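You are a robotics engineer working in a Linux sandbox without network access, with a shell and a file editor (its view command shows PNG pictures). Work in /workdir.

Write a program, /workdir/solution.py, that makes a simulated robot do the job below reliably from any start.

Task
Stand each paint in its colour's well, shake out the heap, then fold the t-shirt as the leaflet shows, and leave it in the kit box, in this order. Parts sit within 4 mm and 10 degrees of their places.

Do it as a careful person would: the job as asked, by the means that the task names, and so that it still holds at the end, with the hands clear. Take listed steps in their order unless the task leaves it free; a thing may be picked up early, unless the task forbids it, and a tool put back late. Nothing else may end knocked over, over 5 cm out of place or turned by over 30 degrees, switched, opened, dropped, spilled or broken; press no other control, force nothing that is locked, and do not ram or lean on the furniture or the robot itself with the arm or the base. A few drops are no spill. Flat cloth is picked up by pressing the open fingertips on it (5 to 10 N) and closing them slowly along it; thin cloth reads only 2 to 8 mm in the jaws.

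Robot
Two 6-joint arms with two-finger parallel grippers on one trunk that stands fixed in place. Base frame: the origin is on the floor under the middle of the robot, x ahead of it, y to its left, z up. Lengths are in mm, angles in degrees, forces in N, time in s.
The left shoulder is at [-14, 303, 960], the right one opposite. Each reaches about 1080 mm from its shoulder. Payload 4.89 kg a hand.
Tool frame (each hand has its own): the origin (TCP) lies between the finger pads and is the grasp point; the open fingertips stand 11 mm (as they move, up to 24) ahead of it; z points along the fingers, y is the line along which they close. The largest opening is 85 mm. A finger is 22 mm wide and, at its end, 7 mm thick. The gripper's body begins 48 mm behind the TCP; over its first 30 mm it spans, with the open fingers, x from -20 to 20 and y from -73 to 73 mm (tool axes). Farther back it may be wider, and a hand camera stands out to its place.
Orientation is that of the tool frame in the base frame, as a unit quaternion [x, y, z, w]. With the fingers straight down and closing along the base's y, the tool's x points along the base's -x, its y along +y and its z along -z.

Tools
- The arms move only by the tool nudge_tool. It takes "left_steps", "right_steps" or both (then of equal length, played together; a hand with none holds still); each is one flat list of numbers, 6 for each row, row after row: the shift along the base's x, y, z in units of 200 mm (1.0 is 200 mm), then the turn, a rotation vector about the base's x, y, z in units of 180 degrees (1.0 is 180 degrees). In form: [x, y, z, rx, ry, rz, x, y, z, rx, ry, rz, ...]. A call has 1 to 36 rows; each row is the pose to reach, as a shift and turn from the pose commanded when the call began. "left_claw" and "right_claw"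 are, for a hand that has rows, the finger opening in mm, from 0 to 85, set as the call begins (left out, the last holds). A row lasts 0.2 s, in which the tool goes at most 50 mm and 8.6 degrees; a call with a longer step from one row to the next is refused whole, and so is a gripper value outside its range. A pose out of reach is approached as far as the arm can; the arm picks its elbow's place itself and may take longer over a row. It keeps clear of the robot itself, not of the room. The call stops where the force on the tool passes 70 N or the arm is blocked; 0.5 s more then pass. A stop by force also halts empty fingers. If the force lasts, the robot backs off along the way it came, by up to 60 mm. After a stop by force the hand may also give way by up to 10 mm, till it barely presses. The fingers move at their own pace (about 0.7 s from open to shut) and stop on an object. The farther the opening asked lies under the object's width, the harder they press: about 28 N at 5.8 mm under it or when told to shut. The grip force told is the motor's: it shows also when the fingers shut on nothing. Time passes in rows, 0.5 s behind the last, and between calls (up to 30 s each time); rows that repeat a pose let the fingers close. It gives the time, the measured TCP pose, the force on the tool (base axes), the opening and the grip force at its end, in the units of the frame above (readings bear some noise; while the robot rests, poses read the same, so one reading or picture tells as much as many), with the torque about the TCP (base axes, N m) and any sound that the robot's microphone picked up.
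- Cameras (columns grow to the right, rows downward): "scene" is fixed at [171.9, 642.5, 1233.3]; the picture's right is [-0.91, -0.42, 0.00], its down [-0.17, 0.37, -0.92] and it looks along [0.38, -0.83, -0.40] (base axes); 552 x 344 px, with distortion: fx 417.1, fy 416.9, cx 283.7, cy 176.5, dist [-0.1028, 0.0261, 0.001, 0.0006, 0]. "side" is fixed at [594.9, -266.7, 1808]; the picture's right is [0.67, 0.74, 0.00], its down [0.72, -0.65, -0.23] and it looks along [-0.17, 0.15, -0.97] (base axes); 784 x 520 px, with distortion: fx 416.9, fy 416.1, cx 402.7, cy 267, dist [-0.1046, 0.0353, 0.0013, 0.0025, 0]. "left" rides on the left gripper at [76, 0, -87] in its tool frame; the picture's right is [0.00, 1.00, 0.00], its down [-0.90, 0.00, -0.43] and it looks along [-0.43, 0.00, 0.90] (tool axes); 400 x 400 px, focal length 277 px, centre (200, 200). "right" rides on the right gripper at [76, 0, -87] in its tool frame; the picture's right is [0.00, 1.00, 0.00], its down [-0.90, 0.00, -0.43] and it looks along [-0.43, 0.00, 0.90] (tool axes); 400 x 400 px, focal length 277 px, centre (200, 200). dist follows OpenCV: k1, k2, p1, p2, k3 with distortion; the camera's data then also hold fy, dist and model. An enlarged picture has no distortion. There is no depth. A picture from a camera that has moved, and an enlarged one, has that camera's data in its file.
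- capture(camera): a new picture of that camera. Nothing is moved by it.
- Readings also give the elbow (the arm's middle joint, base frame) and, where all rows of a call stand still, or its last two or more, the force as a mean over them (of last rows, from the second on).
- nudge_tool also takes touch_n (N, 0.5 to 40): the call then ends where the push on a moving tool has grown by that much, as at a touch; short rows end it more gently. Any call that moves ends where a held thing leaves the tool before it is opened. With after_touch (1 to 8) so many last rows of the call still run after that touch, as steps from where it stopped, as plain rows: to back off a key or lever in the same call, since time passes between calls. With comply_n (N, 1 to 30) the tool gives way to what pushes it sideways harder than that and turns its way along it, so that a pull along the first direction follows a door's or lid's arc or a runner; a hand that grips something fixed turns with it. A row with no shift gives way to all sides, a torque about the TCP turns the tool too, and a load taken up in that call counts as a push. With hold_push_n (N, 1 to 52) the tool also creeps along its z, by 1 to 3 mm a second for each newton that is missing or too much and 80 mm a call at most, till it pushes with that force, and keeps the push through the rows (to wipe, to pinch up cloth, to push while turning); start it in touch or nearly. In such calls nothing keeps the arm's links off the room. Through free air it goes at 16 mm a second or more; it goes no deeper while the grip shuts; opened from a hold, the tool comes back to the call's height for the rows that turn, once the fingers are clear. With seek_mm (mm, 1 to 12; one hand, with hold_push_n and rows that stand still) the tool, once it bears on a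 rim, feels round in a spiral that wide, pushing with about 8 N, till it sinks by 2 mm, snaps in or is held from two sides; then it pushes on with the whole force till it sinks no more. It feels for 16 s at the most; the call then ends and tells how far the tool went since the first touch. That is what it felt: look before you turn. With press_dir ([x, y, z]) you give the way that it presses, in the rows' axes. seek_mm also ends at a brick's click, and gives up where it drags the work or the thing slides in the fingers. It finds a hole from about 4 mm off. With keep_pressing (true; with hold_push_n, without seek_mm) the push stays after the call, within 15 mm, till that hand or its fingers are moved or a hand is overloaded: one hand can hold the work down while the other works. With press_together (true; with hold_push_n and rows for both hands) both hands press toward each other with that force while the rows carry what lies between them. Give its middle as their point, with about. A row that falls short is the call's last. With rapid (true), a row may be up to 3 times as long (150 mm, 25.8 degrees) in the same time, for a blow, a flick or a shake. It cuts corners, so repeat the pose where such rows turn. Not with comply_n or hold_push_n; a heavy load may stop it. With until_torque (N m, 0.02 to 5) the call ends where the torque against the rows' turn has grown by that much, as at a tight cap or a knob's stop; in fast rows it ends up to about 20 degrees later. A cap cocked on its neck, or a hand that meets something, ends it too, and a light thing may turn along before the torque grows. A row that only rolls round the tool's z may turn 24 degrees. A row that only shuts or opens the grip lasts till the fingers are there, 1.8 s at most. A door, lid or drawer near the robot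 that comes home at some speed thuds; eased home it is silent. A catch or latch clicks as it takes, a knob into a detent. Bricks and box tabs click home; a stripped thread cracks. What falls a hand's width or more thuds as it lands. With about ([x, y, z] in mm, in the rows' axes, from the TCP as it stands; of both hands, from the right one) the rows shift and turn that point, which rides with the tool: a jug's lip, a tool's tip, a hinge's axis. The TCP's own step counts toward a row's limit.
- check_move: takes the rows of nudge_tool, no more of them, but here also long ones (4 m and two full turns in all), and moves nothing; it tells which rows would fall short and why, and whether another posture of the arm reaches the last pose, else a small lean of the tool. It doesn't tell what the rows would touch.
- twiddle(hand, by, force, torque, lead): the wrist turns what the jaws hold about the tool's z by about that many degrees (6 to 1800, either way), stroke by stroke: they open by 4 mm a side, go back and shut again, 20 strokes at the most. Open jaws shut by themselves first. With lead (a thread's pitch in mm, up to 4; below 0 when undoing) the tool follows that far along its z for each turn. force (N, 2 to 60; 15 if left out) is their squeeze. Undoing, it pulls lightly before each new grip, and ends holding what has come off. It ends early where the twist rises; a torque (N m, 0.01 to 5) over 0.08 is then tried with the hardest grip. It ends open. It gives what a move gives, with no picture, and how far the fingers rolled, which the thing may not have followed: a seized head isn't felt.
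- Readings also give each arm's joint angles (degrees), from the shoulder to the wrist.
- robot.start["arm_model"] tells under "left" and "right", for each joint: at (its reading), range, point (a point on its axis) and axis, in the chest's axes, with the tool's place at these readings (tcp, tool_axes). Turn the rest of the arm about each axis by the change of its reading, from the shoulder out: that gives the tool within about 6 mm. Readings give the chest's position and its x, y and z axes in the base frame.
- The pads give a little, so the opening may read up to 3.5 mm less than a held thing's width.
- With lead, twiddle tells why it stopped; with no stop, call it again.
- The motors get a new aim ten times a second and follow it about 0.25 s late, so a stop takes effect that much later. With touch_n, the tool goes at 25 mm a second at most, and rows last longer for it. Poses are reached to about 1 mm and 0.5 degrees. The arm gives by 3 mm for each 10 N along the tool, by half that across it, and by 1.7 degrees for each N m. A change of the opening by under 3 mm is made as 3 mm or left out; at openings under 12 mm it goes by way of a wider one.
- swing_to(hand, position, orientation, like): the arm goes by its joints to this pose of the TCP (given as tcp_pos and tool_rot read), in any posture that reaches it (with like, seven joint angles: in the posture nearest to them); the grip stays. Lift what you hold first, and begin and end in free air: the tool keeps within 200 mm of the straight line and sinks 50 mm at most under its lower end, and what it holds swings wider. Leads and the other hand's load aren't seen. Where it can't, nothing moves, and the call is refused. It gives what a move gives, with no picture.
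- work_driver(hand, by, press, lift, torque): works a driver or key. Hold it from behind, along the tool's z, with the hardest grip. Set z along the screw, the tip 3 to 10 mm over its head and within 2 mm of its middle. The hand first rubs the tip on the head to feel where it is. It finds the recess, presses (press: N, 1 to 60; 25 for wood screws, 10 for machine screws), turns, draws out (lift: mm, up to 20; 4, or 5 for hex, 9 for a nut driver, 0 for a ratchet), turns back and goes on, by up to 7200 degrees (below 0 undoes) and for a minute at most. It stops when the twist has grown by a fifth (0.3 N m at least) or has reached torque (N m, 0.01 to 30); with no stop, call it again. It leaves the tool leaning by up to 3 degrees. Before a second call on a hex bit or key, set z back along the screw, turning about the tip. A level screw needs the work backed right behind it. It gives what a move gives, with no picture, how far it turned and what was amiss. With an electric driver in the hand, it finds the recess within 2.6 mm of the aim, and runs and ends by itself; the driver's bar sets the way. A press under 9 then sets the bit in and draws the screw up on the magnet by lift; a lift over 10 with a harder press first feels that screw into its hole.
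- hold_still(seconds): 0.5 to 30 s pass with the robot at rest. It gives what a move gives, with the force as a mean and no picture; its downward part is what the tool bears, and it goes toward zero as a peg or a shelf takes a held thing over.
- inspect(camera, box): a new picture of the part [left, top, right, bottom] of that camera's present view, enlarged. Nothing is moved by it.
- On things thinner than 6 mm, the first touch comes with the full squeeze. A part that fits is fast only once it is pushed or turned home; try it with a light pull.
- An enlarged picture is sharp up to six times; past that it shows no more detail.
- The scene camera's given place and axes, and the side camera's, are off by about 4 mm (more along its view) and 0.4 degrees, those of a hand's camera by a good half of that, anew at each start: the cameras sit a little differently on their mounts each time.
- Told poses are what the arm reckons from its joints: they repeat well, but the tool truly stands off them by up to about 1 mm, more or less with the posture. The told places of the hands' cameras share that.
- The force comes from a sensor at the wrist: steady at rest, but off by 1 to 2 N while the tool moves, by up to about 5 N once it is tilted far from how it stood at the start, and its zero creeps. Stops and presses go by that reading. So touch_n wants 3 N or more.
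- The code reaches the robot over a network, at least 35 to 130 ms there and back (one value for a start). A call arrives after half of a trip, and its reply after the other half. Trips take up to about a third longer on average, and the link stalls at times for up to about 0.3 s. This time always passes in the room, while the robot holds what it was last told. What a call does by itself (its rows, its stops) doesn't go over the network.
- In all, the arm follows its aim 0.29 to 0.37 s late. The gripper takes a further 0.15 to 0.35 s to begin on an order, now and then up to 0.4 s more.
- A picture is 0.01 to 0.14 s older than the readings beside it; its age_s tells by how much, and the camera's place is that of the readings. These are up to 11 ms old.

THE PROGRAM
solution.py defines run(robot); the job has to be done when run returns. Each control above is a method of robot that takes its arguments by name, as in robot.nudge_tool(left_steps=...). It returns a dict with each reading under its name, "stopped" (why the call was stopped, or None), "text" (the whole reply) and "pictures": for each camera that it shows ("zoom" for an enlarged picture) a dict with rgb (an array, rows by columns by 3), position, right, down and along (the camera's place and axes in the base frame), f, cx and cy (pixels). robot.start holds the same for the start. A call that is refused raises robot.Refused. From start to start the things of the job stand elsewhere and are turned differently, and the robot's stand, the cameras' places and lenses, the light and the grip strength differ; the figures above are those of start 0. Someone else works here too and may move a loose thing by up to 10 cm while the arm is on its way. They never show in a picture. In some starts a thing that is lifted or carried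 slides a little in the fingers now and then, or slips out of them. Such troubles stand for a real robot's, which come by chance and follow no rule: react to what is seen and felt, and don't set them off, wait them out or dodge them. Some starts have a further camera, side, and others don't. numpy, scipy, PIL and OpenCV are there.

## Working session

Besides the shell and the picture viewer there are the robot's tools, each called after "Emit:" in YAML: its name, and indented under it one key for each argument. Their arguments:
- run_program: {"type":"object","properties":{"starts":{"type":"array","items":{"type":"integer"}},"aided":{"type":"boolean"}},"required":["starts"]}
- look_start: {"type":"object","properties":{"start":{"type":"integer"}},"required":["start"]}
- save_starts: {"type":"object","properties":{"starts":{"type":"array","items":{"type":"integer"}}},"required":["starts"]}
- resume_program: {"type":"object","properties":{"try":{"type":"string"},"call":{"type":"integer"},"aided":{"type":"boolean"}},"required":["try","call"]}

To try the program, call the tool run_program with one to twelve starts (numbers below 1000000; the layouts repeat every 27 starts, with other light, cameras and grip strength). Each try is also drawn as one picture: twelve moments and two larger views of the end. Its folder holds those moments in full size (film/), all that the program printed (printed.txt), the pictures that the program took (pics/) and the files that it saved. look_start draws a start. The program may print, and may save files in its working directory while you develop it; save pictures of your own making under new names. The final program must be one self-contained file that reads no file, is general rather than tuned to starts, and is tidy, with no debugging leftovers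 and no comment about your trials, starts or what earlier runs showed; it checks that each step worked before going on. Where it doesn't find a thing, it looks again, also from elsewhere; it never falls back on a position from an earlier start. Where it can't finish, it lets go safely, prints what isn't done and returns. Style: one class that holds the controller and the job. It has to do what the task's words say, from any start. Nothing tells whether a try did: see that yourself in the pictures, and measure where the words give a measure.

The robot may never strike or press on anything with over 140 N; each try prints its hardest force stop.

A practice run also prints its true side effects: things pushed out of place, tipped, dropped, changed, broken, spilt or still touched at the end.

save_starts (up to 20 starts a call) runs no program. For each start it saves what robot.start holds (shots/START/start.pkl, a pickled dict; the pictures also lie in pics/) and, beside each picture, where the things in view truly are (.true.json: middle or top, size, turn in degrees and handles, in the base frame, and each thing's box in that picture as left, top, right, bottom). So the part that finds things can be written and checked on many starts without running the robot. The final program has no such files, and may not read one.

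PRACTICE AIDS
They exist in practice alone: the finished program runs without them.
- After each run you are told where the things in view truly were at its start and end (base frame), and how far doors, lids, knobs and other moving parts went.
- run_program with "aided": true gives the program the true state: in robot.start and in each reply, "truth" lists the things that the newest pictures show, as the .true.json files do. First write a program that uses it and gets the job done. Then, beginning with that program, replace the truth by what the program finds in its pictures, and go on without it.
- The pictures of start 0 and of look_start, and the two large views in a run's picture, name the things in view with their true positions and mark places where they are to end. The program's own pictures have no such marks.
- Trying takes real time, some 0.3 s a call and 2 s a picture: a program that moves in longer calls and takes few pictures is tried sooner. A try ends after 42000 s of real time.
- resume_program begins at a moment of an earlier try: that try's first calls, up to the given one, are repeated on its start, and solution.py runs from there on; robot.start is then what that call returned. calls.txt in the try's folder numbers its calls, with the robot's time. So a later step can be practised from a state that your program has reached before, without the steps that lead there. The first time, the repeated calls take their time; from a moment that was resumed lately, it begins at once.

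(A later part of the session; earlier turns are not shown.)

View /workdir/view/a.png

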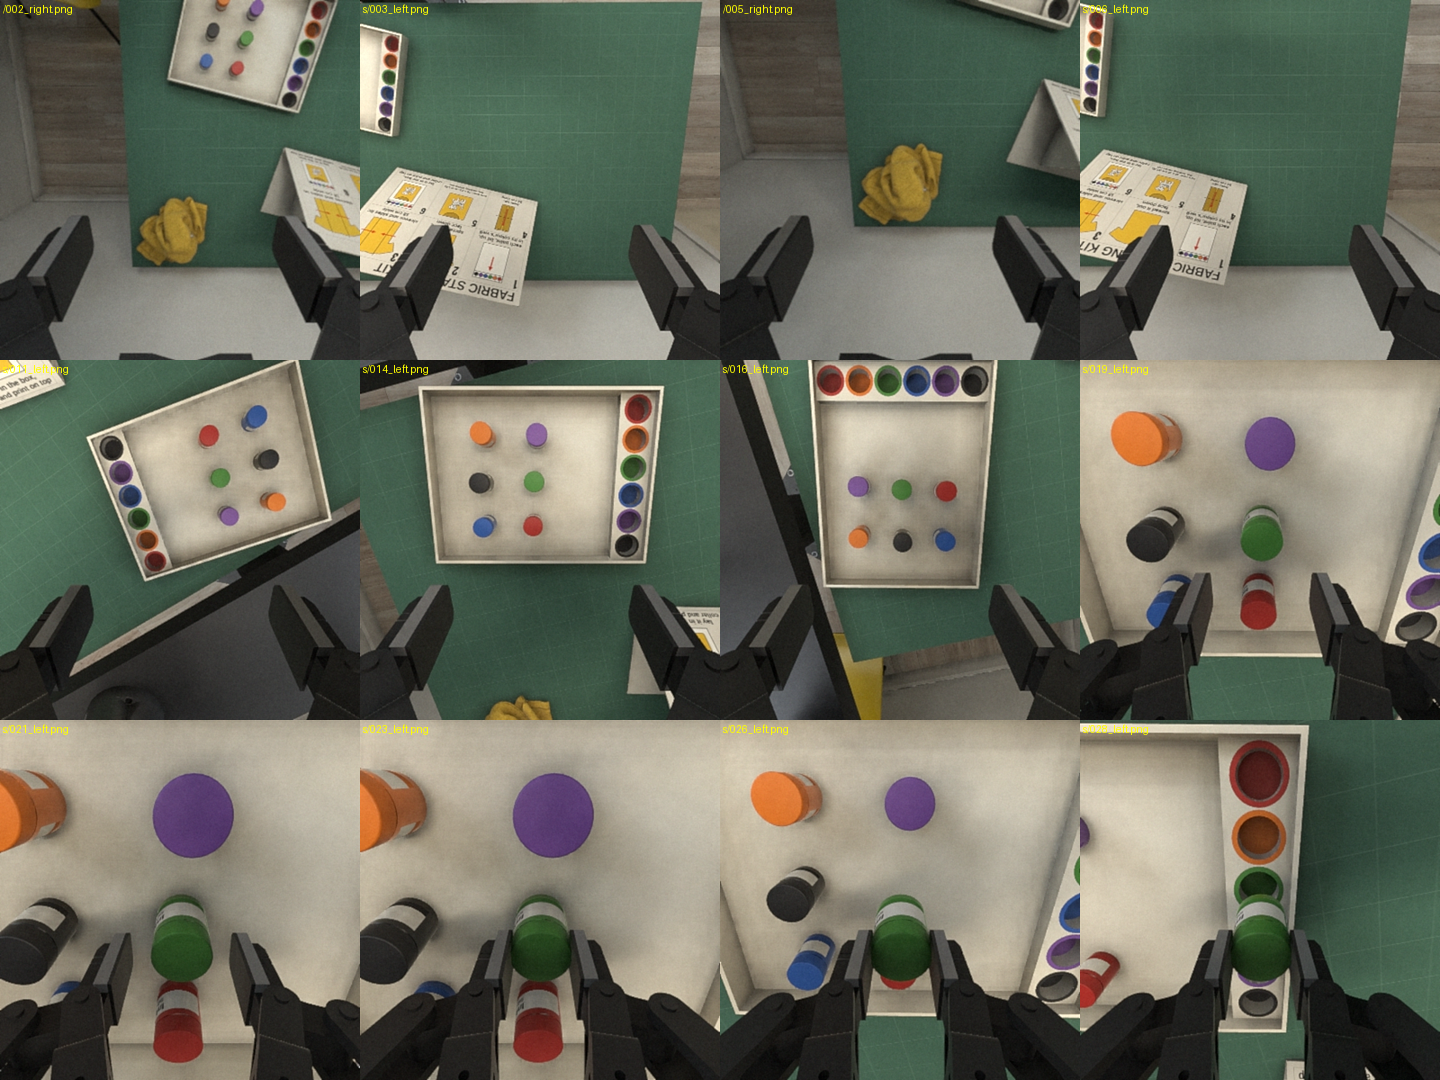

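```bash
cd /workdir && ls && cat core2.py
```

```text
core0.py
core1.py
core2.py
exp.py
fake.py
geo.py
lay.py
layouts.pkl
lg.py
log.txt
pics
runs
shots
solution.py
start0
t1.py
t2.py
t3.py
t4.py
tools_montage.py
view
import time
import cv2
import numpy as np
from scipy.spatial.transform import Rotation

TABLE = 740.0
SIDE = {"left": 1, "right": -1}
OTHER = {"left": "right", "right": "left"}
UP = np.array([0.0, 0.0, 1.0])
RISE = np.array([0.0, 0.0, 1.0, 0.0, 0.0, 0.0])
CAMERA = np.array([76.0, 0.0, -87.0])
HALF = np.array([(0, 9), (49, 0), (137, 15), (241, 64), (195, 158), (150, 137), (150, 396)], float)
OUTLINE = np.concatenate([HALF, HALF[:0:-1] * (-1, 1)])


def vec(*values):
    return np.array(values, float)


def norm(v):
    return np.linalg.norm(v, axis=-1)


def unit(v):
    v = np.asarray(v, float)
    return v / np.maximum(norm(v), 1e-9)[..., None]


def heading(angle):
    return np.stack([np.cos(np.radians(angle)), np.sin(np.radians(angle))], -1)


def bearing(v):
    return np.degrees(np.arctan2(v[..., 1], v[..., 0]))


def wrap(angle, period=360):
    return (angle + period / 2) % period - period / 2


def pose(xy, z, yaw=0, lean=0, toward=None):
    return vec(xy[0], xy[1], z, yaw, *(lean * heading(yaw if toward is None else toward)))


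def axes(q):
    zero = np.zeros_like(q[..., 3])
    lean = Rotation.from_rotvec(np.stack([q[..., 5], -q[..., 4], zero], -1), degrees=True)
    yaw = Rotation.from_rotvec(np.stack([zero, zero, q[..., 3]], -1), degrees=True)
    return (lean * yaw).as_matrix() * vec(-1, 1, -1)


def foot(hand):
    return vec(60, 420 * SIDE[hand], 960)


def outward(hand, xy):
    return bearing(np.asarray(xy)[..., :2] - foot(hand)[:2])


def arm(hand, poses):
    """Stretch, wrist roll and a chain of balls (x, y, z, radius) of the arm for each pose."""
    q = np.atleast_2d(poses)
    frame, tcp, base = axes(q), q[:, :3], np.tile(foot(hand), (len(q), 1))
    x, z = frame[..., 0], frame[..., 2]
    w3 = tcp - 242 * z
    radius = norm((w3 - base)[:, :2])
    pan = bearing(w3 - base) + SIDE[hand] * np.degrees(np.arcsin(np.minimum(134 / radius, 1)))
    ahead = np.c_[heading(pan), np.zeros(len(q))]
    link = unit(np.cross(z, np.cross(UP, ahead)))
    n = SIDE[hand] * np.cross(UP, ahead)
    w2 = w3 - 100 * link
    w1 = w2 + 134 * n
    stretch = np.where(radius > 170, norm(w1 - base), 0.0)
    roll = np.degrees(np.arctan2((np.cross(z, link) * x).sum(1), -(link * x).sum(1)))
    roll = q[:, 3] - pan + wrap(roll - q[:, 3] + pan)
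    bend = np.arccos(np.clip((stretch**2 + 425**2 - 392**2) / (850 * stretch + 1e-9), -1, 1))
    lift = (np.arctan2(((w1 - base) * ahead).sum(1), (w1 - base)[:, 2]) - bend)[:, None]
    elbow = base + 425 * (np.sin(lift) * ahead + np.cos(lift) * UP)
    links = [(base - 160 * UP, base + 10 * UP, 65), (base, base - 150 * n, 60),
             (base - 138 * n, elbow - 138 * n, 50), (elbow - 150 * n, elbow, 58),
             (elbow, w1, 42), (w1 + 20 * n, w2, 42), (w2 - 20 * link, w3, 42),
             (w3 - 20 * z, tcp - 75 * z, 42), (tcp + frame @ CAMERA, tcp + frame @ vec(40, 0, -110), 25),
             (tcp + frame @ vec(0, 45, -55), tcp + frame @ vec(0, -45, -55), 22)]
    balls = [np.c_[a + (b - a) * f, np.full(len(q), r)] for a, b, r in links for f in np.linspace(0, 1, 6)]
    return stretch, roll, np.stack(balls, 1)


def gap(a, b):
    """Least distance between the chains of balls a and b, pose by pose."""
    a, b = np.float32(a), np.float32(b)
    p, q = a[..., :3], b[..., :3]
    square = (p * p).sum(2)[:, :, None] + (q * q).sum(2)[:, None] - 2 * p @ q.transpose(0, 2, 1)
    return (np.sqrt(np.maximum(square, 0)) - a[:, :, None, 3] - b[:, None, :, 3]).min((1, 2))


def excess(value, limit):
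    return np.maximum(value - limit, 0)


def strain(hand, poses, other=None):
    """How far each pose is from being easy for the arm and clear of the other arm."""
    stretch, roll, balls = arm(hand, poses)
    cost = 5 * excess(stretch, 800) + 3 * excess(215, stretch) + 3 * excess(abs(roll), 155)
    cost += 3 * excess(30, gap(balls[:, :18], balls[:, 36:]))
    cost += 3 * excess(TABLE + 40, (balls[:, 24:, 2] - balls[:, 24:, 3]).min(1))
    if other is not None:
        cost += 2 * excess(75, gap(balls, arm(OTHER[hand], other)[2]))
    return cost


def stance(hand, xy, height, yaw, twist=0, other=None, near=None):
    """The easiest pose that has the fingertips at this place and height over the table."""
    middle = outward(hand, xy)
    leans = [(0, 0)] + [m * heading(middle + d) for m in (8, 16, 26, 36, 48, 60, 72) for d in (0, 35, -35, 75, -75, 180, 140, -140)]
    turns = np.unique([-twist, 0, twist])
    q = np.array([(*xy, TABLE + height, yaw + turn, *lean) for turn in turns for lean in leans])
    q[:, :3] -= 24 * axes(q)[..., 2]
    cost = strain(hand, q, other) + norm(q[:, 4:]) * 0.6 + abs(q[:, 3] - yaw) * 0.4
    if near is not None:
        cost += 0.4 * norm((q - near)[:, 3:])
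    return q[cost.argmin()]


def natural(hand, xy, yaw, period=360):
    """The same yaw, within the wrist's range."""
    middle = outward(hand, xy) + SIDE[hand] * 15
    return middle + wrap(yaw - middle, period)


def on_table(hand, xy, yaw, width, other=None, period=180):
    """A pose near this yaw that sets both open fingertips on the table, one on each side of xy."""
    turn, lean = (a.ravel() for a in np.meshgrid(np.arange(-90, 91, 15), (0, 4, -4, 8, -8, *range(-44, -8, 6), *range(14, 45, 6))))
    yaws = natural(hand, xy, yaw + turn, period)
    slope = np.radians(lean)
    tip = np.c_[xy + heading(yaws) * np.clip(lean, -10, 10)[:, None], TABLE + 11 * abs(np.sin(slope))]
    q = np.c_[tip, yaws, lean[:, None] * heading(yaws)]
    q[:, :3] -= (24 - 13 * (width / 85) ** 2.6) * axes(q)[..., 2]
    return q[(strain(hand, q, other) + abs(lean) + 0.5 * abs(turn) + excess(abs(turn), 30)).argmin()]


def tip_of(q):
    return q[:3] + 24 * axes(q)[:, 2]


def project(view, points):
    d = np.asarray(points, np.float32) - np.float32(view["position"])
    depth = d @ np.float32(view["along"])
    x, y = (d @ np.float32(view[k]) / np.maximum(depth, 1) for k in ("right", "down"))
    r2 = x * x + y * y
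    if view.get("dist") is not None:
        k1, k2, p1, p2, k3 = view["dist"]
        k = 1 + k1 * r2 + k2 * r2**2 + k3 * r2**3
        x, y = x * k + 2 * p1 * x * y + p2 * (r2 + 2 * x * x), y * k + p1 * (r2 + 2 * y * y) + 2 * p2 * x * y
    uv = np.stack([view["f"] * x + view["cx"], view.get("fy", view["f"]) * y + view["cy"]], -1)
    uv[(depth <= 1) | (r2 > 3)] = -1e4
    return uv.astype(np.float32)


def sample(view, xy, z, image=None):
    uv = project(view, np.concatenate([xy, np.full_like(xy[..., :1], z)], -1)) - 0.5
    return cv2.remap(view["rgb"] if image is None else image, uv[..., 0], uv[..., 1], cv2.INTER_LINEAR)


def chroma(image):
    image = cv2.GaussianBlur(image.astype(np.float32), (0, 0), 1)
    return image / (image.sum(-1, keepdims=True) + 12)


def green(image):
    c = chroma(image)
    return c[..., 1] - c[..., 0] > 0.06


def yellow(image):
    c = chroma(image)
    return (c[..., 0] - c[..., 2] > 0.2) & (c[..., 1] - c[..., 2] > 0.12)


def grid(low, high, cell):
    return np.stack(np.meshgrid(*(np.arange(a, b, cell, dtype=np.float32) for a, b in zip(low, high)), indexing="ij"), -1)


def disc(size):
    return cv2.getStructuringElement(cv2.MORPH_ELLIPSE, (size, size))


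def along(polygon, step):
    return np.concatenate([np.linspace(a, b, int(norm(b - a) / step) + 1, endpoint=False)
                           for a, b in zip(polygon, np.roll(polygon, -1, 0))])


class Core:
    def __init__(self, robot):
        self.robot = robot
        self.state = robot.start
        self.t0 = time.time()
        self.truth = {t['name']: t for t in robot.start.get('truth', [])}
        self.file = open('log.txt', 'w')

    def note(self, *a):
        print(*a, file=self.file, flush=True)

    def log(self, s):
        st = self.state
        self.note(f"[{st['t']:.1f}s real {time.time()-self.t0:.0f}] {s} " + ' '.join(f"{h[0].upper()}{self.at(h).round().astype(int).tolist()} o{st[h+'_opening']} F{st[h+'_force']}" for h in SIDE))

    def shirt(self):
        t = self.truth.get('yellow t-shirt')
        if t: self.note('    shirt', np.int32(t['own_corners']).tolist(), t['neck'], t['lies_open'], t['top_z'])
        return t

    def call(self, name, **args):
        reply = getattr(self.robot, name)(**args)
        if "left_tcp_pos" in reply:
            self.state = reply
        if reply.get('truth'): self.truth.update({t['name']: t for t in reply['truth']})
        if reply.get('stopped'): self.note('  stopped:', reply['stopped'][:90])
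        return reply

    def at(self, hand):
        frame = Rotation.from_quat(self.state[hand + "_tool_rot"]).as_matrix()
        lean = np.degrees(np.arccos(np.clip(-frame[2, 2], -1, 1))) * unit(frame[:2, 2])
        ahead = Rotation.from_rotvec([-lean[1], lean[0], 0], degrees=True).apply(-frame[:, 0])
        joints = self.state[hand + "_joint angles"]
        near = SIDE[hand] * (joints[6] - joints[0])
        return vec(*self.state[hand + "_tcp_pos"], near + wrap(bearing(ahead) - near), *lean)

    def force(self, hand):
        return vec(*self.state[hand + "_force"])

    def play(self, paths, claws=None, **options):
        origins = {hand: self.at(hand) for hand in paths}
        for first in range(0, len(next(iter(paths.values()))), 36):
            args = dict(options)
            for hand, path in paths.items():
                origin, rows = path[first - 1] if first else origins[hand], np.array(path[first:first + 36])
                turns = Rotation.from_matrix(axes(rows) @ axes(origin).T).as_rotvec() / np.pi
                args[hand + "_steps"] = np.c_[(rows - origin)[:, :3] / 200, turns].ravel().tolist()
                if claws and hand in claws:
                    args[hand + "_claw"] = float(claws[hand])
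            reply = self.call("nudge_tool", **args)
            if reply["stopped"]:
                return reply
        for h in paths:
            e = self.at(h) - paths[h][-1]
            if np.abs(e).max() > 6 and 'hold_push_n' not in options: self.note('  SHORT', h, e.round())
        return reply

    def move(self, goals, step=45, claws=None, wait=0, rest=0, **options):
        goals = {hand: goal if isinstance(goal, list) else [goal] for hand, goal in goals.items()}
        paths = {hand: [self.at(hand)] * (wait + 1) for hand in goals}
        turn = 8.2 * max(1, step / 45)
        for k in range(max(map(len, goals.values()))):
            legs = {hand: goal[min(k, len(goal) - 1)] - paths[hand][-1] for hand, goal in goals.items()}
            rows = int(1 + max(max(norm(d[:3]) / step, (abs(d[3]) + norm(d[4:])) / turn) for d in legs.values()))
            for hand, leg in legs.items():
                paths[hand] += list(paths[hand][-1] + np.outer(np.arange(1, rows + 1) / rows, leg))
        if step > 48:
            options["rapid"] = True
        return self.play({hand: path[1:] + path[-1:] * rest for hand, path in paths.items()}, claws, **options)

    def grip(self, claws, rows=1, **options):
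        for hand, opening in claws.items():
            options.update({hand + "_claw": float(opening), hand + "_steps": [0.0] * 6 * rows})
        return self.call("nudge_tool", **options)

    def snap(self, camera):
        return self.call("capture", camera=camera)["pictures"][camera]

    def zoom(self, camera, box):
        return self.call("inspect", camera=camera, box=[int(b) for b in box])["pictures"]["zoom"]

    def over(self, xy, height, yaw=0, lean=-12):
        q = pose(xy, TABLE + height, yaw, lean)
        q[:3] -= axes(q) @ CAMERA
        return q
```

```bash
cd /workdir && cat exp.py && cat geo.py && cat lg.py && cat fake.py && cat t1.py
```

```text
FAST = 85
HOLD = 280
#  start: lay end, slack, fold order, closing, hem pinch
VAR = {0: ('back', 5, 'cuff', 'perp', 'perp'), 20: ('plain', 5, 'hem', 'perp', 'wide'), 12: ('back', 30, 'three', 'perp', 'wide'),
       6: ('plain', 30, 'cuff', 'para', 'perp'), 3: ('back', 5, 'hem', 'para', 'wide'), 8: ('fling', 5, 'three', 'para', 'perp'),
       23: ('back', 15, 'cuff', 'perp', 'wide'), 14: ('plain', 15, 'hem', 'perp', 'perp'), 18: ('fling', 15, 'three', 'perp', 'perp'),
       7: ('back', 15, 'three', 'para', 'wide'), 1: ('fling', 5, 'cuff', 'para', 'wide'), 13: ('back', 5, 'hem', 'perp', 'perp')}
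BOXES = {0: (421, -195), 20: (499, -127), 12: (359, -24), 6: (454, -55), 3: (600, -18), 8: (429, 59), 23: (550, 143), 14: (543, 123), 18: (461, 93), 7: (353, 42), 1: (463, 46), 13: (469, 41)}
MAP = grid((100, -100), (1100, 1200), 4)


class Exp(Core):
    def pinch(self, hand, q, width=30, via=(), layers=2):
        for attempt in range(2):
            self.move({hand: [*via, q + 60 * RISE]}, claws={hand: width}, step=FAST, rest=1)
            via = ()
            zero = self.force(hand)[2]
            self.move({hand: [q + 12 * RISE, q + 5 * RISE, q + (0.5 * layers - attempt) * RISE]}, step=30)
            for _ in range(3):
                push = self.force(hand)[2] - zero
                self.log('pressed %.1f' % push)
                if push > 3: break
                self.move({hand: self.at(hand) - 1.5 * RISE})
            if width > 40 or attempt: self.grip({hand: 0}, 2, hold_push_n=7)
            else: self.grip({hand: 0})
            self.log('pinched')
            if self.state[hand + '_opening'] > 1.6: return True
        return False

    def spot(self, view):
        free = cv2.morphologyEx(green(sample(view, MAP, TABLE)).astype(np.uint8), cv2.MORPH_CLOSE, disc(3))
        self.room = 4 * (cv2.distanceTransform(free, cv2.DIST_L2, 5) - cv2.distanceTransform(1 - free, cv2.DIST_L2, 5))
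        shape = along(OUTLINE + np.where(OUTLINE[:, 1:] > 300, (0, 15), 0), 30)
        places = grid((190, 150), (500, 750), 10).reshape(-1, 2)
        best = None
        for angle in range(-20, 21, 10):
            frame = np.array([heading(angle + 90), heading(angle)])
            cell = np.int32((places[:, None] + shape @ frame - MAP[0, 0]) / 4)
            room = self.room[cell[..., 0].clip(0, 249), cell[..., 1].clip(0, 324)].min(1)
            far = norm(places + vec(-220, 420) @ frame - foot('right')[:2])
            tight = norm(places + vec(-220, 60) @ frame - vec(150, 400))
            near = norm(places + vec(0, 70) @ frame - foot('left')[:2])
            cost = 10 * np.maximum(28 - room, 0) + np.maximum(far - 960, 0) * 2 + np.maximum(far - 850, 0) * 0.2 + 0.2 * excess(330, near) + excess(220, near) + 0.6 * excess(220, tight) + abs(angle) * 0.8 - 0.2 * np.minimum(room, 50)
            k = cost.argmin()
            if best is None or cost[k] < best[0]: best = cost[k], places[k], angle, room[k], far[k], near[k]
        self.note('spot', best)
        self.neck, self.angle = best[1].astype(float), best[2]

    def pair(self, v, height, span, near=None):
        """Both hands across the working place, v from the collar line."""
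        mid = self.neck + v * heading(self.angle)
        goals = {}
        for hand, s in SIDE.items():
            xy = mid + s * span / 2 * heading(self.angle + 90)
            yaw = natural(hand, xy, self.angle - 90 * s - self.inward[hand])
            goals[hand] = stance(hand, xy, height, yaw, 30, goals.get('left'), near and near[hand])
        return goals

    def apart(self):
        return norm(tip_of(self.at('left')) - tip_of(self.at('right')))

    def shake(self, hands, way):
        now = {hand: self.at(hand) for hand in hands}
        self.play({hand: [now[hand] + k * vec(*way, 0, 0, 0) for k in (1, 0, 1, 0, 1, 0, 0)] for hand in hands}, rapid=True)

    def stretch(self, slack):
        q = self.at('left'); way = vec(*heading(self.angle + 90), 0, 0, 0, 0)
        r = self.move({'left': q + 90 * way}, step=10, touch_n=4); self.log('taut %d' % self.apart())
        self.move({'left': self.at('left') - (6 + slack) * way})
        return self.apart()

    def lay(self, span, depth, end='plain'):
        v0 = 72 + depth + 25
        keys = [(v0, depth + 25), (v0 - 45, depth - 20), (240, (depth + 46) / 2 - 15), (72 + 35, 46)]
        keys += {'plain': [(72, 12)], 'fling': [(72, 12)], 'back': [(42, 55), (72, 12)], 'high': [(72, 26)]}[end]
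        way = []
        for v, z in keys[::-1]: way.insert(0, self.pair(v, z, span, way[0] if way else None))
        self.move(way[0], rest=2)
        if end != 'high': self.snap('scene'); self.shirt()
        self.move({hand: [w[hand] for w in way[1:]] for hand in SIDE}, step=90 if end == 'fling' else 35); self.log('laid')

    def view(self, via=(), others={}, zoom=True):
        q = self.over(self.neck + 200 * heading(self.angle), 640)
        self.move({'left': [*via, q], **others}, claws={'left': 85}, step=FAST, rest=1)
        view = self.snap('left'); self.log('view')
        if zoom: self.zoom('left', (60, 0, 340, 270))
        return view, self.shirt()

    def release(self, hands, width=32):
        self.move({hand: self.at(hand) + 60 * RISE for hand in hands}, claws={hand: width for hand in hands}, wait=4, step=30)

    def carry(self, pick, place, yaw, width=30, arch=0.35, drop=8, layers=2, peek=False):
        q = on_table('left', pick, yaw, width)
        self.pinch('left', q, width, layers=layers)
        d = norm(place - pick); path = []
        last = stance('left', place, drop, q[3], near=q)
        for f in np.linspace(0, 1, int(d / 25) + 2)[1:]:
            p = q + (last - q) * min(1, 1.5 * f)
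            p[:3] = vec(*(pick + (place - pick) * f), TABLE + drop * f + max(arch * d, 14) * np.sin(np.pi * f)) - 24 * axes(p)[:, 2]
            path.append(p)
        if peek:
            k = int(len(path) * .65)
            self.move({'left': path[:k]}); self.snap('scene'); self.snap('side'); path = path[k:]
        self.move({'left': path}); self.log('carried')
        self.release(['left']); self.snap('side'); self.shirt()

    def mask(self, view, xy):
        m = yellow(sample(view, xy, TABLE + 5)).astype(np.uint8)
        n, label, stats, _ = cv2.connectedComponentsWithStats(m)
        return label == 1 + stats[1:, 4].argmax()

    def run(self):
        box = self.truth['kit box']; t = self.shirt()
        k = min(BOXES, key=lambda k: norm(vec(*BOXES[k]) - box['centre'][:2])); end, slack, order, closing, hemgrip = VAR[k]; self.note('variant', k, VAR[k])
        ctr = vec(*t['centre'][:2]); a = bearing(vec(*t['neck'][:2]) - ctr)
        self.move({'left': self.over((470, 520), 720), 'right': stance('right', ctr + vec(-130, -60), 310, 0)}, step=FAST, rest=1)
        self.spot(self.snap('left')); self.snap('right'); t = self.shirt()
        out = a + 10
        q = on_table('right', vec(*t['own_corners'][2][:2]) - 27 * heading(out), out + 25, 30)
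        self.inward = {'right': wrap(out + 180 - q[3]), 'left': 0}
        if not self.pinch('right', q, via=[q + vec(-30, -20, 150, 0, 0, 0)]): return
        hang = vec(500, 30); yaw = -60
        eye = lambda b: pose(hang - 200 * heading(b), 990, b, 60)
        way = [q]
        for xy, z, y in [(ctr - (0, 50), 230, q[3]), (ctr - (90, 60), 550, q[3]), (vec(hang[0] + 80, ctr[1] - 60), 640, -10), (hang, 700, -30)]:
            way.append(stance('right', xy, z, y, near=way[-1]))
        self.move({'right': way[1:]})
        self.shake(['right'], (0, 0, -70)); self.log('shaken')
        self.move({'left': [pose((600, 420), 1080, -60, 30), eye(-115)]}, step=FAST, rest=3)
        self.snap('left'); self.shirt()
        self.move({'left': eye(-75)}, rest=1); self.snap('left'); self.snap('scene'); t = self.shirt()
        tip = vec(*min(t['own_corners'], key=lambda p: p[2]))
        g = pose(tip[:2], tip[2] + 16, -85, 60); g[:3] -= 4 * axes(g)[:, 2]
        self.move({'left': [g - vec(*(80 * heading(-85)), 10, 0, 0, 0), g]}, step=35); self.snap('left'); self.shirt()
        self.grip({'left': 0}); self.log('air grasp'); self.snap('left')
        span = self.apart() - 10
        goal = self.pair(HOLD, 420, span)
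        mid = {'right': (self.at('right') + goal['right']) / 2, 'left': (self.at('left') + goal['left']) / 2 + vec(0, 0, 0, 0, 0, 0)}
        self.move({hand: [mid[hand], goal[hand]] for hand in SIDE}); self.log('pair')
        span = self.stretch(5)
        self.shake(list(SIDE), (-70, 0, 25)); self.snap('scene'); self.shirt()
        self.lay(span, 320, 'high')
        self.release(['left'], 40)
        view, t = self.view()
        p = vec(*t['own_corners'][3][:2])
        if norm(p - self.neck - 72 * heading(self.angle) - span / 2 * heading(self.angle + 90)) < 70: self.note('had the cuff already')
        xy = grid(p - 45, p + 45, 2); m = yellow(sample(view, xy, TABLE + 4)) & (norm(xy - p) < 45)
        inw = unit(xy[m].mean(0) - p)
        q = on_table('left', p + 26 * inw, bearing(inw) + 25, 30, self.at('right')); self.inward['left'] = wrap(bearing(inw) - q[3])
        if not self.pinch('left', q): return
        span = min(self.apart(), 410)
        goal = self.pair(HOLD, 420, span)
        self.move({hand: [self.at(hand) + 110 * RISE, goal[hand]] for hand in SIDE}); self.log('pair')
        span = self.stretch(slack)
        self.shake(list(SIDE), (-70, 0, 25))
        self.lay(span, 335, end)
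        self.release(list(SIDE))
        view, t = self.view(via=[self.at('left') + vec(60, 0, 120, 0, 0, 0)], others={'right': [self.at('right') + vec(60, -150, 120, 0, 0, 0), pose((560, -520), 1100, 0)]})
        if t['lies_open'] < 0.55: return
        C = np.array(t['own_corners'])[:, :2]
        hem, cuffs = C[:2].mean(0), C[2:].mean(0)
        ev = unit(hem - cuffs); eu = vec(-ev[1], ev[0]); o = cuffs - 64 * ev
        P = lambda u, v: o + u * eu + v * ev
        U = lambda p: vec((p - o) @ eu, (p - o) @ ev)
        corner = lambda s, lo: max(C[lo:lo + 2], key=lambda p: s * (p @ eu))
        self.note('frame', [U(p).round() for p in C])
        for s in (1, -1):
            c = corner(s, 0)
            if s * U(c)[0] < 135:
                g = c - 18 * s * eu - 18 * ev
                self.carry(g, P(s * 137, 382), bearing(s * eu + ev), arch=0, drop=2)
                view, t = self.view(zoom=False); C = np.array(t['own_corners'])[:, :2]
        yaw = bearing(ev) + (0 if closing == 'perp' else 90)
        top, foot_ = (88, 88) if hemgrip == 'perp' else (92, 80)
        length = (U(C[0])[1] + U(C[1])[1]) / 2
        for s in (-1, 1):
            hp = U(corner(s, 0)) - (s * 12, 22); cp = U(corner(s, 2)) + (-s * 34, 33)
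            def mirror(p, a, b):
                a, b = vec(s * a, 0), vec(s * b, 396); d = unit(b - a)
                return P(*(2 * (a + d * ((p - a) @ d)) - p))
            H = (P(*hp), mirror(hp, top, foot_)); K = (P(*cp), mirror(cp, top, foot_))
            if order == 'cuff': steps = [K, H]
            elif order == 'hem': steps = [H, K]
            else:
                first = mirror(cp, top, 135)
                steps = [(K[0], first), H, (first, K[1])]
            for i, (pick, place) in enumerate(steps):
                if i == 1:
                    C2 = np.array(self.truth['yellow t-shirt']['own_corners'])[:, :2]
                    j = min(range(4), key=lambda j: norm(C[j] - corner(s, 2 if order == 'hem' else 0)))
                    pick = pick + C2[j] - C[j]
                self.carry(pick, place, yaw, drop=8 if s < 0 else 12, layers=2 if i < 2 else 5)
            view, t = self.view(); C = np.array(t['own_corners'])[:, :2] if s > 0 else np.array([p if (p - o) @ eu > 100 else c for p, c in zip(np.array(t['own_corners'])[:, :2], C)])
        uv = grid((-150, -80), (150, 470), 2); m = self.mask(view, o + uv[..., :1] * eu + uv[..., 1:] * ev)
        centre = uv[m][:, 0].mean(); band = m & (abs(uv[..., 0] - centre) < 60)
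        v0, v1 = np.percentile(uv[band][:, 1], [0.5, 99.5]); self.note('strip', centre, v0, v1, m.sum() * 4 / (v1 - v0))
        inset = 8 if hemgrip == 'perp' else 18
        self.carry(P(centre, v1 - inset), P(centre, 2 * (v0 + 216) - v1 + inset), bearing(ev) + (90 if hemgrip == 'perp' else 0), width=36 if hemgrip == 'perp' else 64, drop=16, layers=3, peek=True)
        view, t = self.view()
        m = self.mask(view, o + uv[..., :1] * eu + uv[..., 1:] * ev)
        centre = uv[m][:, 0].mean(); band = m & (abs(uv[..., 0] - centre) < 30)
        v0, v1 = np.percentile(uv[band][:, 1], [0.5, 99.5]); self.note('packet', centre, v0, v1, m.sum() * 4 / (v1 - v0))
        box = self.truth['kit box']; ey = heading(box['yaw'] + 90); c = vec(*box['centre'][:2]) - 25 * ey
        turn = wrap(bearing(ey) - bearing(ev))
        options = [(y, y + d) for y in (bearing(ev) + 90, bearing(ev) - 90) for d in (turn - 360, turn, turn + 360)]
        pick = P(centre, v1 - 14)
        y0, y1 = min(options, key=lambda y: max(abs(y[0] - outward('left', pick) - 15), abs(y[1] - outward('left', c) - 12), 125) + abs(y[1] - y[0]) * .05)
        q = on_table('left', pick, y0, 50, period=360)
        self.pinch('left', q, 50, layers=8)
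        top = lambda v, z, y: stance('left', P(centre, v), z, y)
        self.move({'left': [top(v1 - 60, 90, y0), top(v1 - 150, 200, y0), top(v1 - 170, 320, y0)]}, step=35); self.snap('scene'); self.shirt()
        inbox = lambda d, z: stance('left', c + d * ey, 5 + z, y1)
        self.move({'left': inbox(112, 320)}, step=35, rest=2); self.snap('scene'); self.snap('side'); self.log('over box')
        self.move({'left': [inbox(112, 225), inbox(75, 175), inbox(-60, 50), inbox(-96, 14)]}, step=25); self.log('in box')
        self.release(['left'], 40)
        self.move({'left': self.over(c, 420)}, claws={'left': 85}, step=FAST, rest=1); self.snap('left'); self.snap('scene'); self.shirt(); self.note(self.truth['yellow t-shirt'])


def run(robot):
    e = Exp(robot)
    try:
        e.run()
    except Exception:
        import traceback; e.note(traceback.format_exc()); print('EXC')
import numpy as np, cv2, json, os, pickle
from PIL import Image
def project(c,P):
    P=np.asarray(P,float); d=P-np.asarray(c['position'])
    z=d@np.asarray(c['along']); x=d@np.asarray(c['right'])/z; y=d@np.asarray(c['down'])/z
    r2=x*x+y*y
    if c.get('dist') is not None:
        k1,k2,p1,p2,k3=c['dist']; k=1+k1*r2+k2*r2**2+k3*r2**3
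        x,y=x*k+2*p1*x*y+p2*(r2+2*x*x), y*k+p1*(r2+2*y*y)+2*p2*x*y
    u=c['f']*x+c['cx']; v=c.get('fy',c['f'])*y+c['cy']
    bad=(z<=1)|(r2>3)
    return np.stack([np.where(bad,-1e4,u),np.where(bad,-1e4,v)],-1)
def ortho(c,x0,x1,y0,y1,z=740,res=2.):
    xs=np.arange(x1,x0,-res); ys=np.arange(y1,y0,-res)
    X,Y=np.meshgrid(xs,ys,indexing='ij')
    uv=project(c,np.stack([X,Y,np.full_like(X,z)],-1)).astype(np.float32)-0.5
    return cv2.remap(c['rgb'],uv[...,0],uv[...,1],cv2.INTER_LINEAR)
def loadpic(p):
    c=json.load(open(p.replace('.png','.json'))); c['rgb']=np.array(Image.open(p).convert('RGB')); return c
def truth(i):
    T={}
    for c in ['scene','side','left','right']:
        p=f'shots/{i}/pics/000_{c}.true.json'
        if os.path.exists(p):
            for t in json.load(open(p))['things']: T[t['name']]=t
    return T
import sys,re
for d in sys.argv[2:]:
    print('==',d)
    n=int(sys.argv[1]); out=[]; last=None
    for l in open(f'runs/{d}/log.txt'):
        l=l.rstrip()
        if l.startswith('spot'): continue
        if 'shirt' in l:
            l=l.replace(', ',',').replace('.0,',',').replace('.0]',']').replace('    shirt','  S')
            if l==last: continue
            last=l
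        else:
            l=re.sub(r' real \d+','',l); l=re.sub(r' F\[[^\]]*\]','',l).replace(', ',',')
            if 'pressed' in l: l=l.split(' L[')[0]
        out.append(l[:120])
    print('\n'.join(out[:n]))
# kinematic stand-in for the robot: catches errors, unreachable poses and near collisions before a real try
import sys, pickle, numpy as np, copy, cv2
from scipy.spatial.transform import Rotation as Rot
from core0 import ik
from geo import truth
import core2 as K
LAY=pickle.load(open('layouts.pkl','rb'))
class Refused(Exception): pass
def q_of(p,R):
    z=R[:,2]; lean=np.degrees(np.arccos(np.clip(-z[2],-1,1)))*K.unit(z[:2])
    x=Rot.from_rotvec([-lean[1],lean[0],0],degrees=True).apply(-R[:,0]); return K.vec(*p,K.bearing(x),*lean)
class Fake:
    Refused=Refused
    def __init__(s,i):
        s.start=pickle.load(open(f'shots/{i}/start.pkl','rb')); s.T=truth(i); s.start['truth']=list(s.T.values()); s.st={k:v for k,v in s.start.items() if k!='pictures'}
        s.lay=LAY[i]; s.warn=[]; s.n=0; s.cloth=None; s.tag=''
        l=s.lay['leaf']; s.lc=K.vec(*l['centre'][:2]); a=l['yaw']+90; s.lf=np.array([K.heading(a),K.heading(a+90)])
        d,w=np.meshgrid(np.linspace(0,1,12),np.linspace(-210,210,18)); xy=s.lc+np.stack([-96+192*d,w],-1)@s.lf
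        s.leaf=np.c_[xy.reshape(-1,2),(740+265*d).ravel(),np.zeros(d.size)][None]
        s.xf=min(l['centre'][0]-570,s.lay['B'][:,0].min()-15) if 'xf2' not in s.lay else s.lay['xf2']
    def w(s,*a): s.warn.append((s.n,s.tag)+a)
    def nudge_tool(s,**kw):
        st=s.st=dict(s.st); st['stopped']=None; st['text']=''; n=0; Q={}; s.n+=1
        for h in('left','right'):
            p0=np.array(st[h+'_tcp_pos']); R0=Rot.from_quat(st[h+'_tool_rot']); Q[h]=[q_of(p0,R0.as_matrix())]
            if h+'_steps' not in kw: continue
            rows=np.array(kw[h+'_steps']).reshape(-1,6); assert np.isfinite(rows).all()
            if 'touch_n' in kw: rows=rows[:max(1,int(len(rows)*s.touch))]; st['stopped']='touch'
            n=len(rows); assert n<=36
            pp,Rp=p0,R0; m=3 if kw.get('rapid') else 1; q6=st[h+'_joint angles'][6]; Q[h]=[]; bad=None
            for r in rows:
                p=p0+r[:3]*200; R=Rot.from_rotvec(r[3:]*np.pi)*R0
                if np.linalg.norm(p-pp)>50*m or np.degrees((R*Rp.inv()).magnitude())>8.6*m: raise Refused('step')
                pp,Rp=p,R; j=ik(h,p,R.as_matrix()); Q[h].append(q_of(p,R.as_matrix()))
                if j is None: bad=('unreachable',h,p.round().tolist()); continue
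                j=j[0]
                if abs(j[5])>170 or abs(j[5]-q6)>90 or j[2]>152 or j[3]<-60 or not 15<j[4]<165: bad=('joint',h,p.round().tolist(),j.round().tolist())
                q6=j[5]; st[h+'_joint angles']=[j[0],j[1],0,*j[2:]]
            if bad: s.w(*bad)
            st[h+'_tcp_pos']=p.round(1).tolist(); st[h+'_tool_rot']=R.as_quat().tolist()
            if h+'_claw' in kw: st[h+'_opening']=max(kw[h+'_claw'],3)
            st[h+'_force']=[0,0,5. if p[2]<770 else 0.]
        B={h:K.arm(h,np.array(Q[h]))[2] for h in Q}
        g=K.gap(B['left'],B['right'])
        if g.min()<40: s.w('arms',int(g.min()),int(g.argmin()),len(g))
        for h in B:
            if h+'_steps' not in kw: continue
            g=K.gap(B[h][:,:18],B[h][:,36:])
            if g.min()<20: s.w('self',h,int(g.min()))
            g=K.gap(B[h],s.leaf)
            if g.min()<12: s.w('leaflet',h,int(g.min()))
            low=(B[h][:,24:,2]-B[h][:,24:,3]).min()
            if low<755: s.w('low',h,int(low))
        st['t']+=0.2*n+0.7
        return st
    touch=0.3
    def render(s,h,size=400,box=(0,0,400,400)):
        R=Rot.from_quat(s.st[h+'_tool_rot']).as_matrix(); k=size/(box[2]-box[0])
        c=dict(position=np.array(s.st[h+'_tcp_pos'])+R@K.CAMERA,right=R[:,1],down=R@K.vec(-.903,0,-.43),along=R@K.vec(-.43,0,.903),f=277.*k,cx=(200.-box[0])*k,cy=(200.-box[1])*k)
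        u,v=np.meshgrid(np.arange(size)+.5,np.arange(size)+.5); d=c['along']+((u-c['cx'])/c['f'])[...,None]*c['right']+((v-c['cy'])/c['f'])[...,None]*c['down']
        t=(740-c['position'][2])/np.minimum(d[...,2],-1e-3); P=c['position'][:2]+t[...,None]*d[...,:2]
        top=np.full((700,1000,3),(150,140,130),np.uint8); px=lambda P: np.int32(np.stack([(P[...,1]+600)/2,P[...,0]/2],-1))
        yl=min(s.lay['yl'],1050)
        cv2.fillPoly(top,[px(np.array([(s.xf,yl-1250),(s.xf+800,yl-1250),(s.xf+800,yl),(s.xf,yl)]))],(50,100,75))
        cv2.fillPoly(top,[px(s.lay['B'])],(220,215,200)); cv2.fillPoly(top,[px(s.lay['L'])],(220,215,200))
        if s.cloth is not None: cv2.fillPoly(top,[px(s.cloth)],(200,150,30))
        c['rgb']=cv2.remap(top,np.float32((P[...,1]+600)/2),np.float32(P[...,0]/2),cv2.INTER_LINEAR); return c
    def capture(s,camera):
        return {'pictures':{camera:s.render(camera) if camera in('left','right') else s.start['pictures'][camera]},'truth':list(s.T.values())}
    def inspect(s,camera,box): return {'pictures':{'zoom':s.render(camera,600,box)}}
    def hold_still(s,seconds): return s.st
from fake import *
import solution as S, traceback
def go(k):
    f=Fake(k); e=S.Exp(f); T=f.T['yellow t-shirt']; n=[0]
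    log=e.log
    def hook(s):
        f.tag=s; log(s)
        if hasattr(e,'neck'): fr=np.array([K.heading(e.angle+90),K.heading(e.angle)]); P=lambda *p:e.neck+np.array(p)@fr
        Z=lambda P,z=741:[[*p,z] for p in P]
        if s=='shaken': p=f.st['right_tcp_pos']; T['own_corners']=[[p[0]+20,p[1],p[2]-490]]*4
        if s=='laid':
            n[0]+=1
            if n[0]==1: f.cloth=P((240,72),(100,380),(-240,72)); T['own_corners']=Z(P((240,72),(0,200),(-240,72),(100,380)))
            else: f.cloth=P(*K.OUTLINE); T['own_corners']=Z(P((130,396),(-150,396),(-241,64),(241,64))); T['lies_open']=.9
        if s=='carried':
            n[0]+=1; m=3 if S.VAR.get(k,S.VAR[0])[2]=='three' else 2
            if n[0]==3+2*m: f.cloth=P((90,0),(90,396),(-90,396),(-90,0))
            if n[0]==4+2*m: f.cloth=P((90,0),(90,220),(-90,220),(-90,0))
    e.log=hook
    try: e.run()
    except Exception: print(k,traceback.format_exc()[-400:])
    print(k,round(f.st['t']),e.neck,e.angle,len(f.warn),'; '.join(' '.join(map(str,w)) for w in f.warn[:4]))
for k in (map(int,sys.argv[1:]) if len(sys.argv)>1 else S.VAR): go(k)
```

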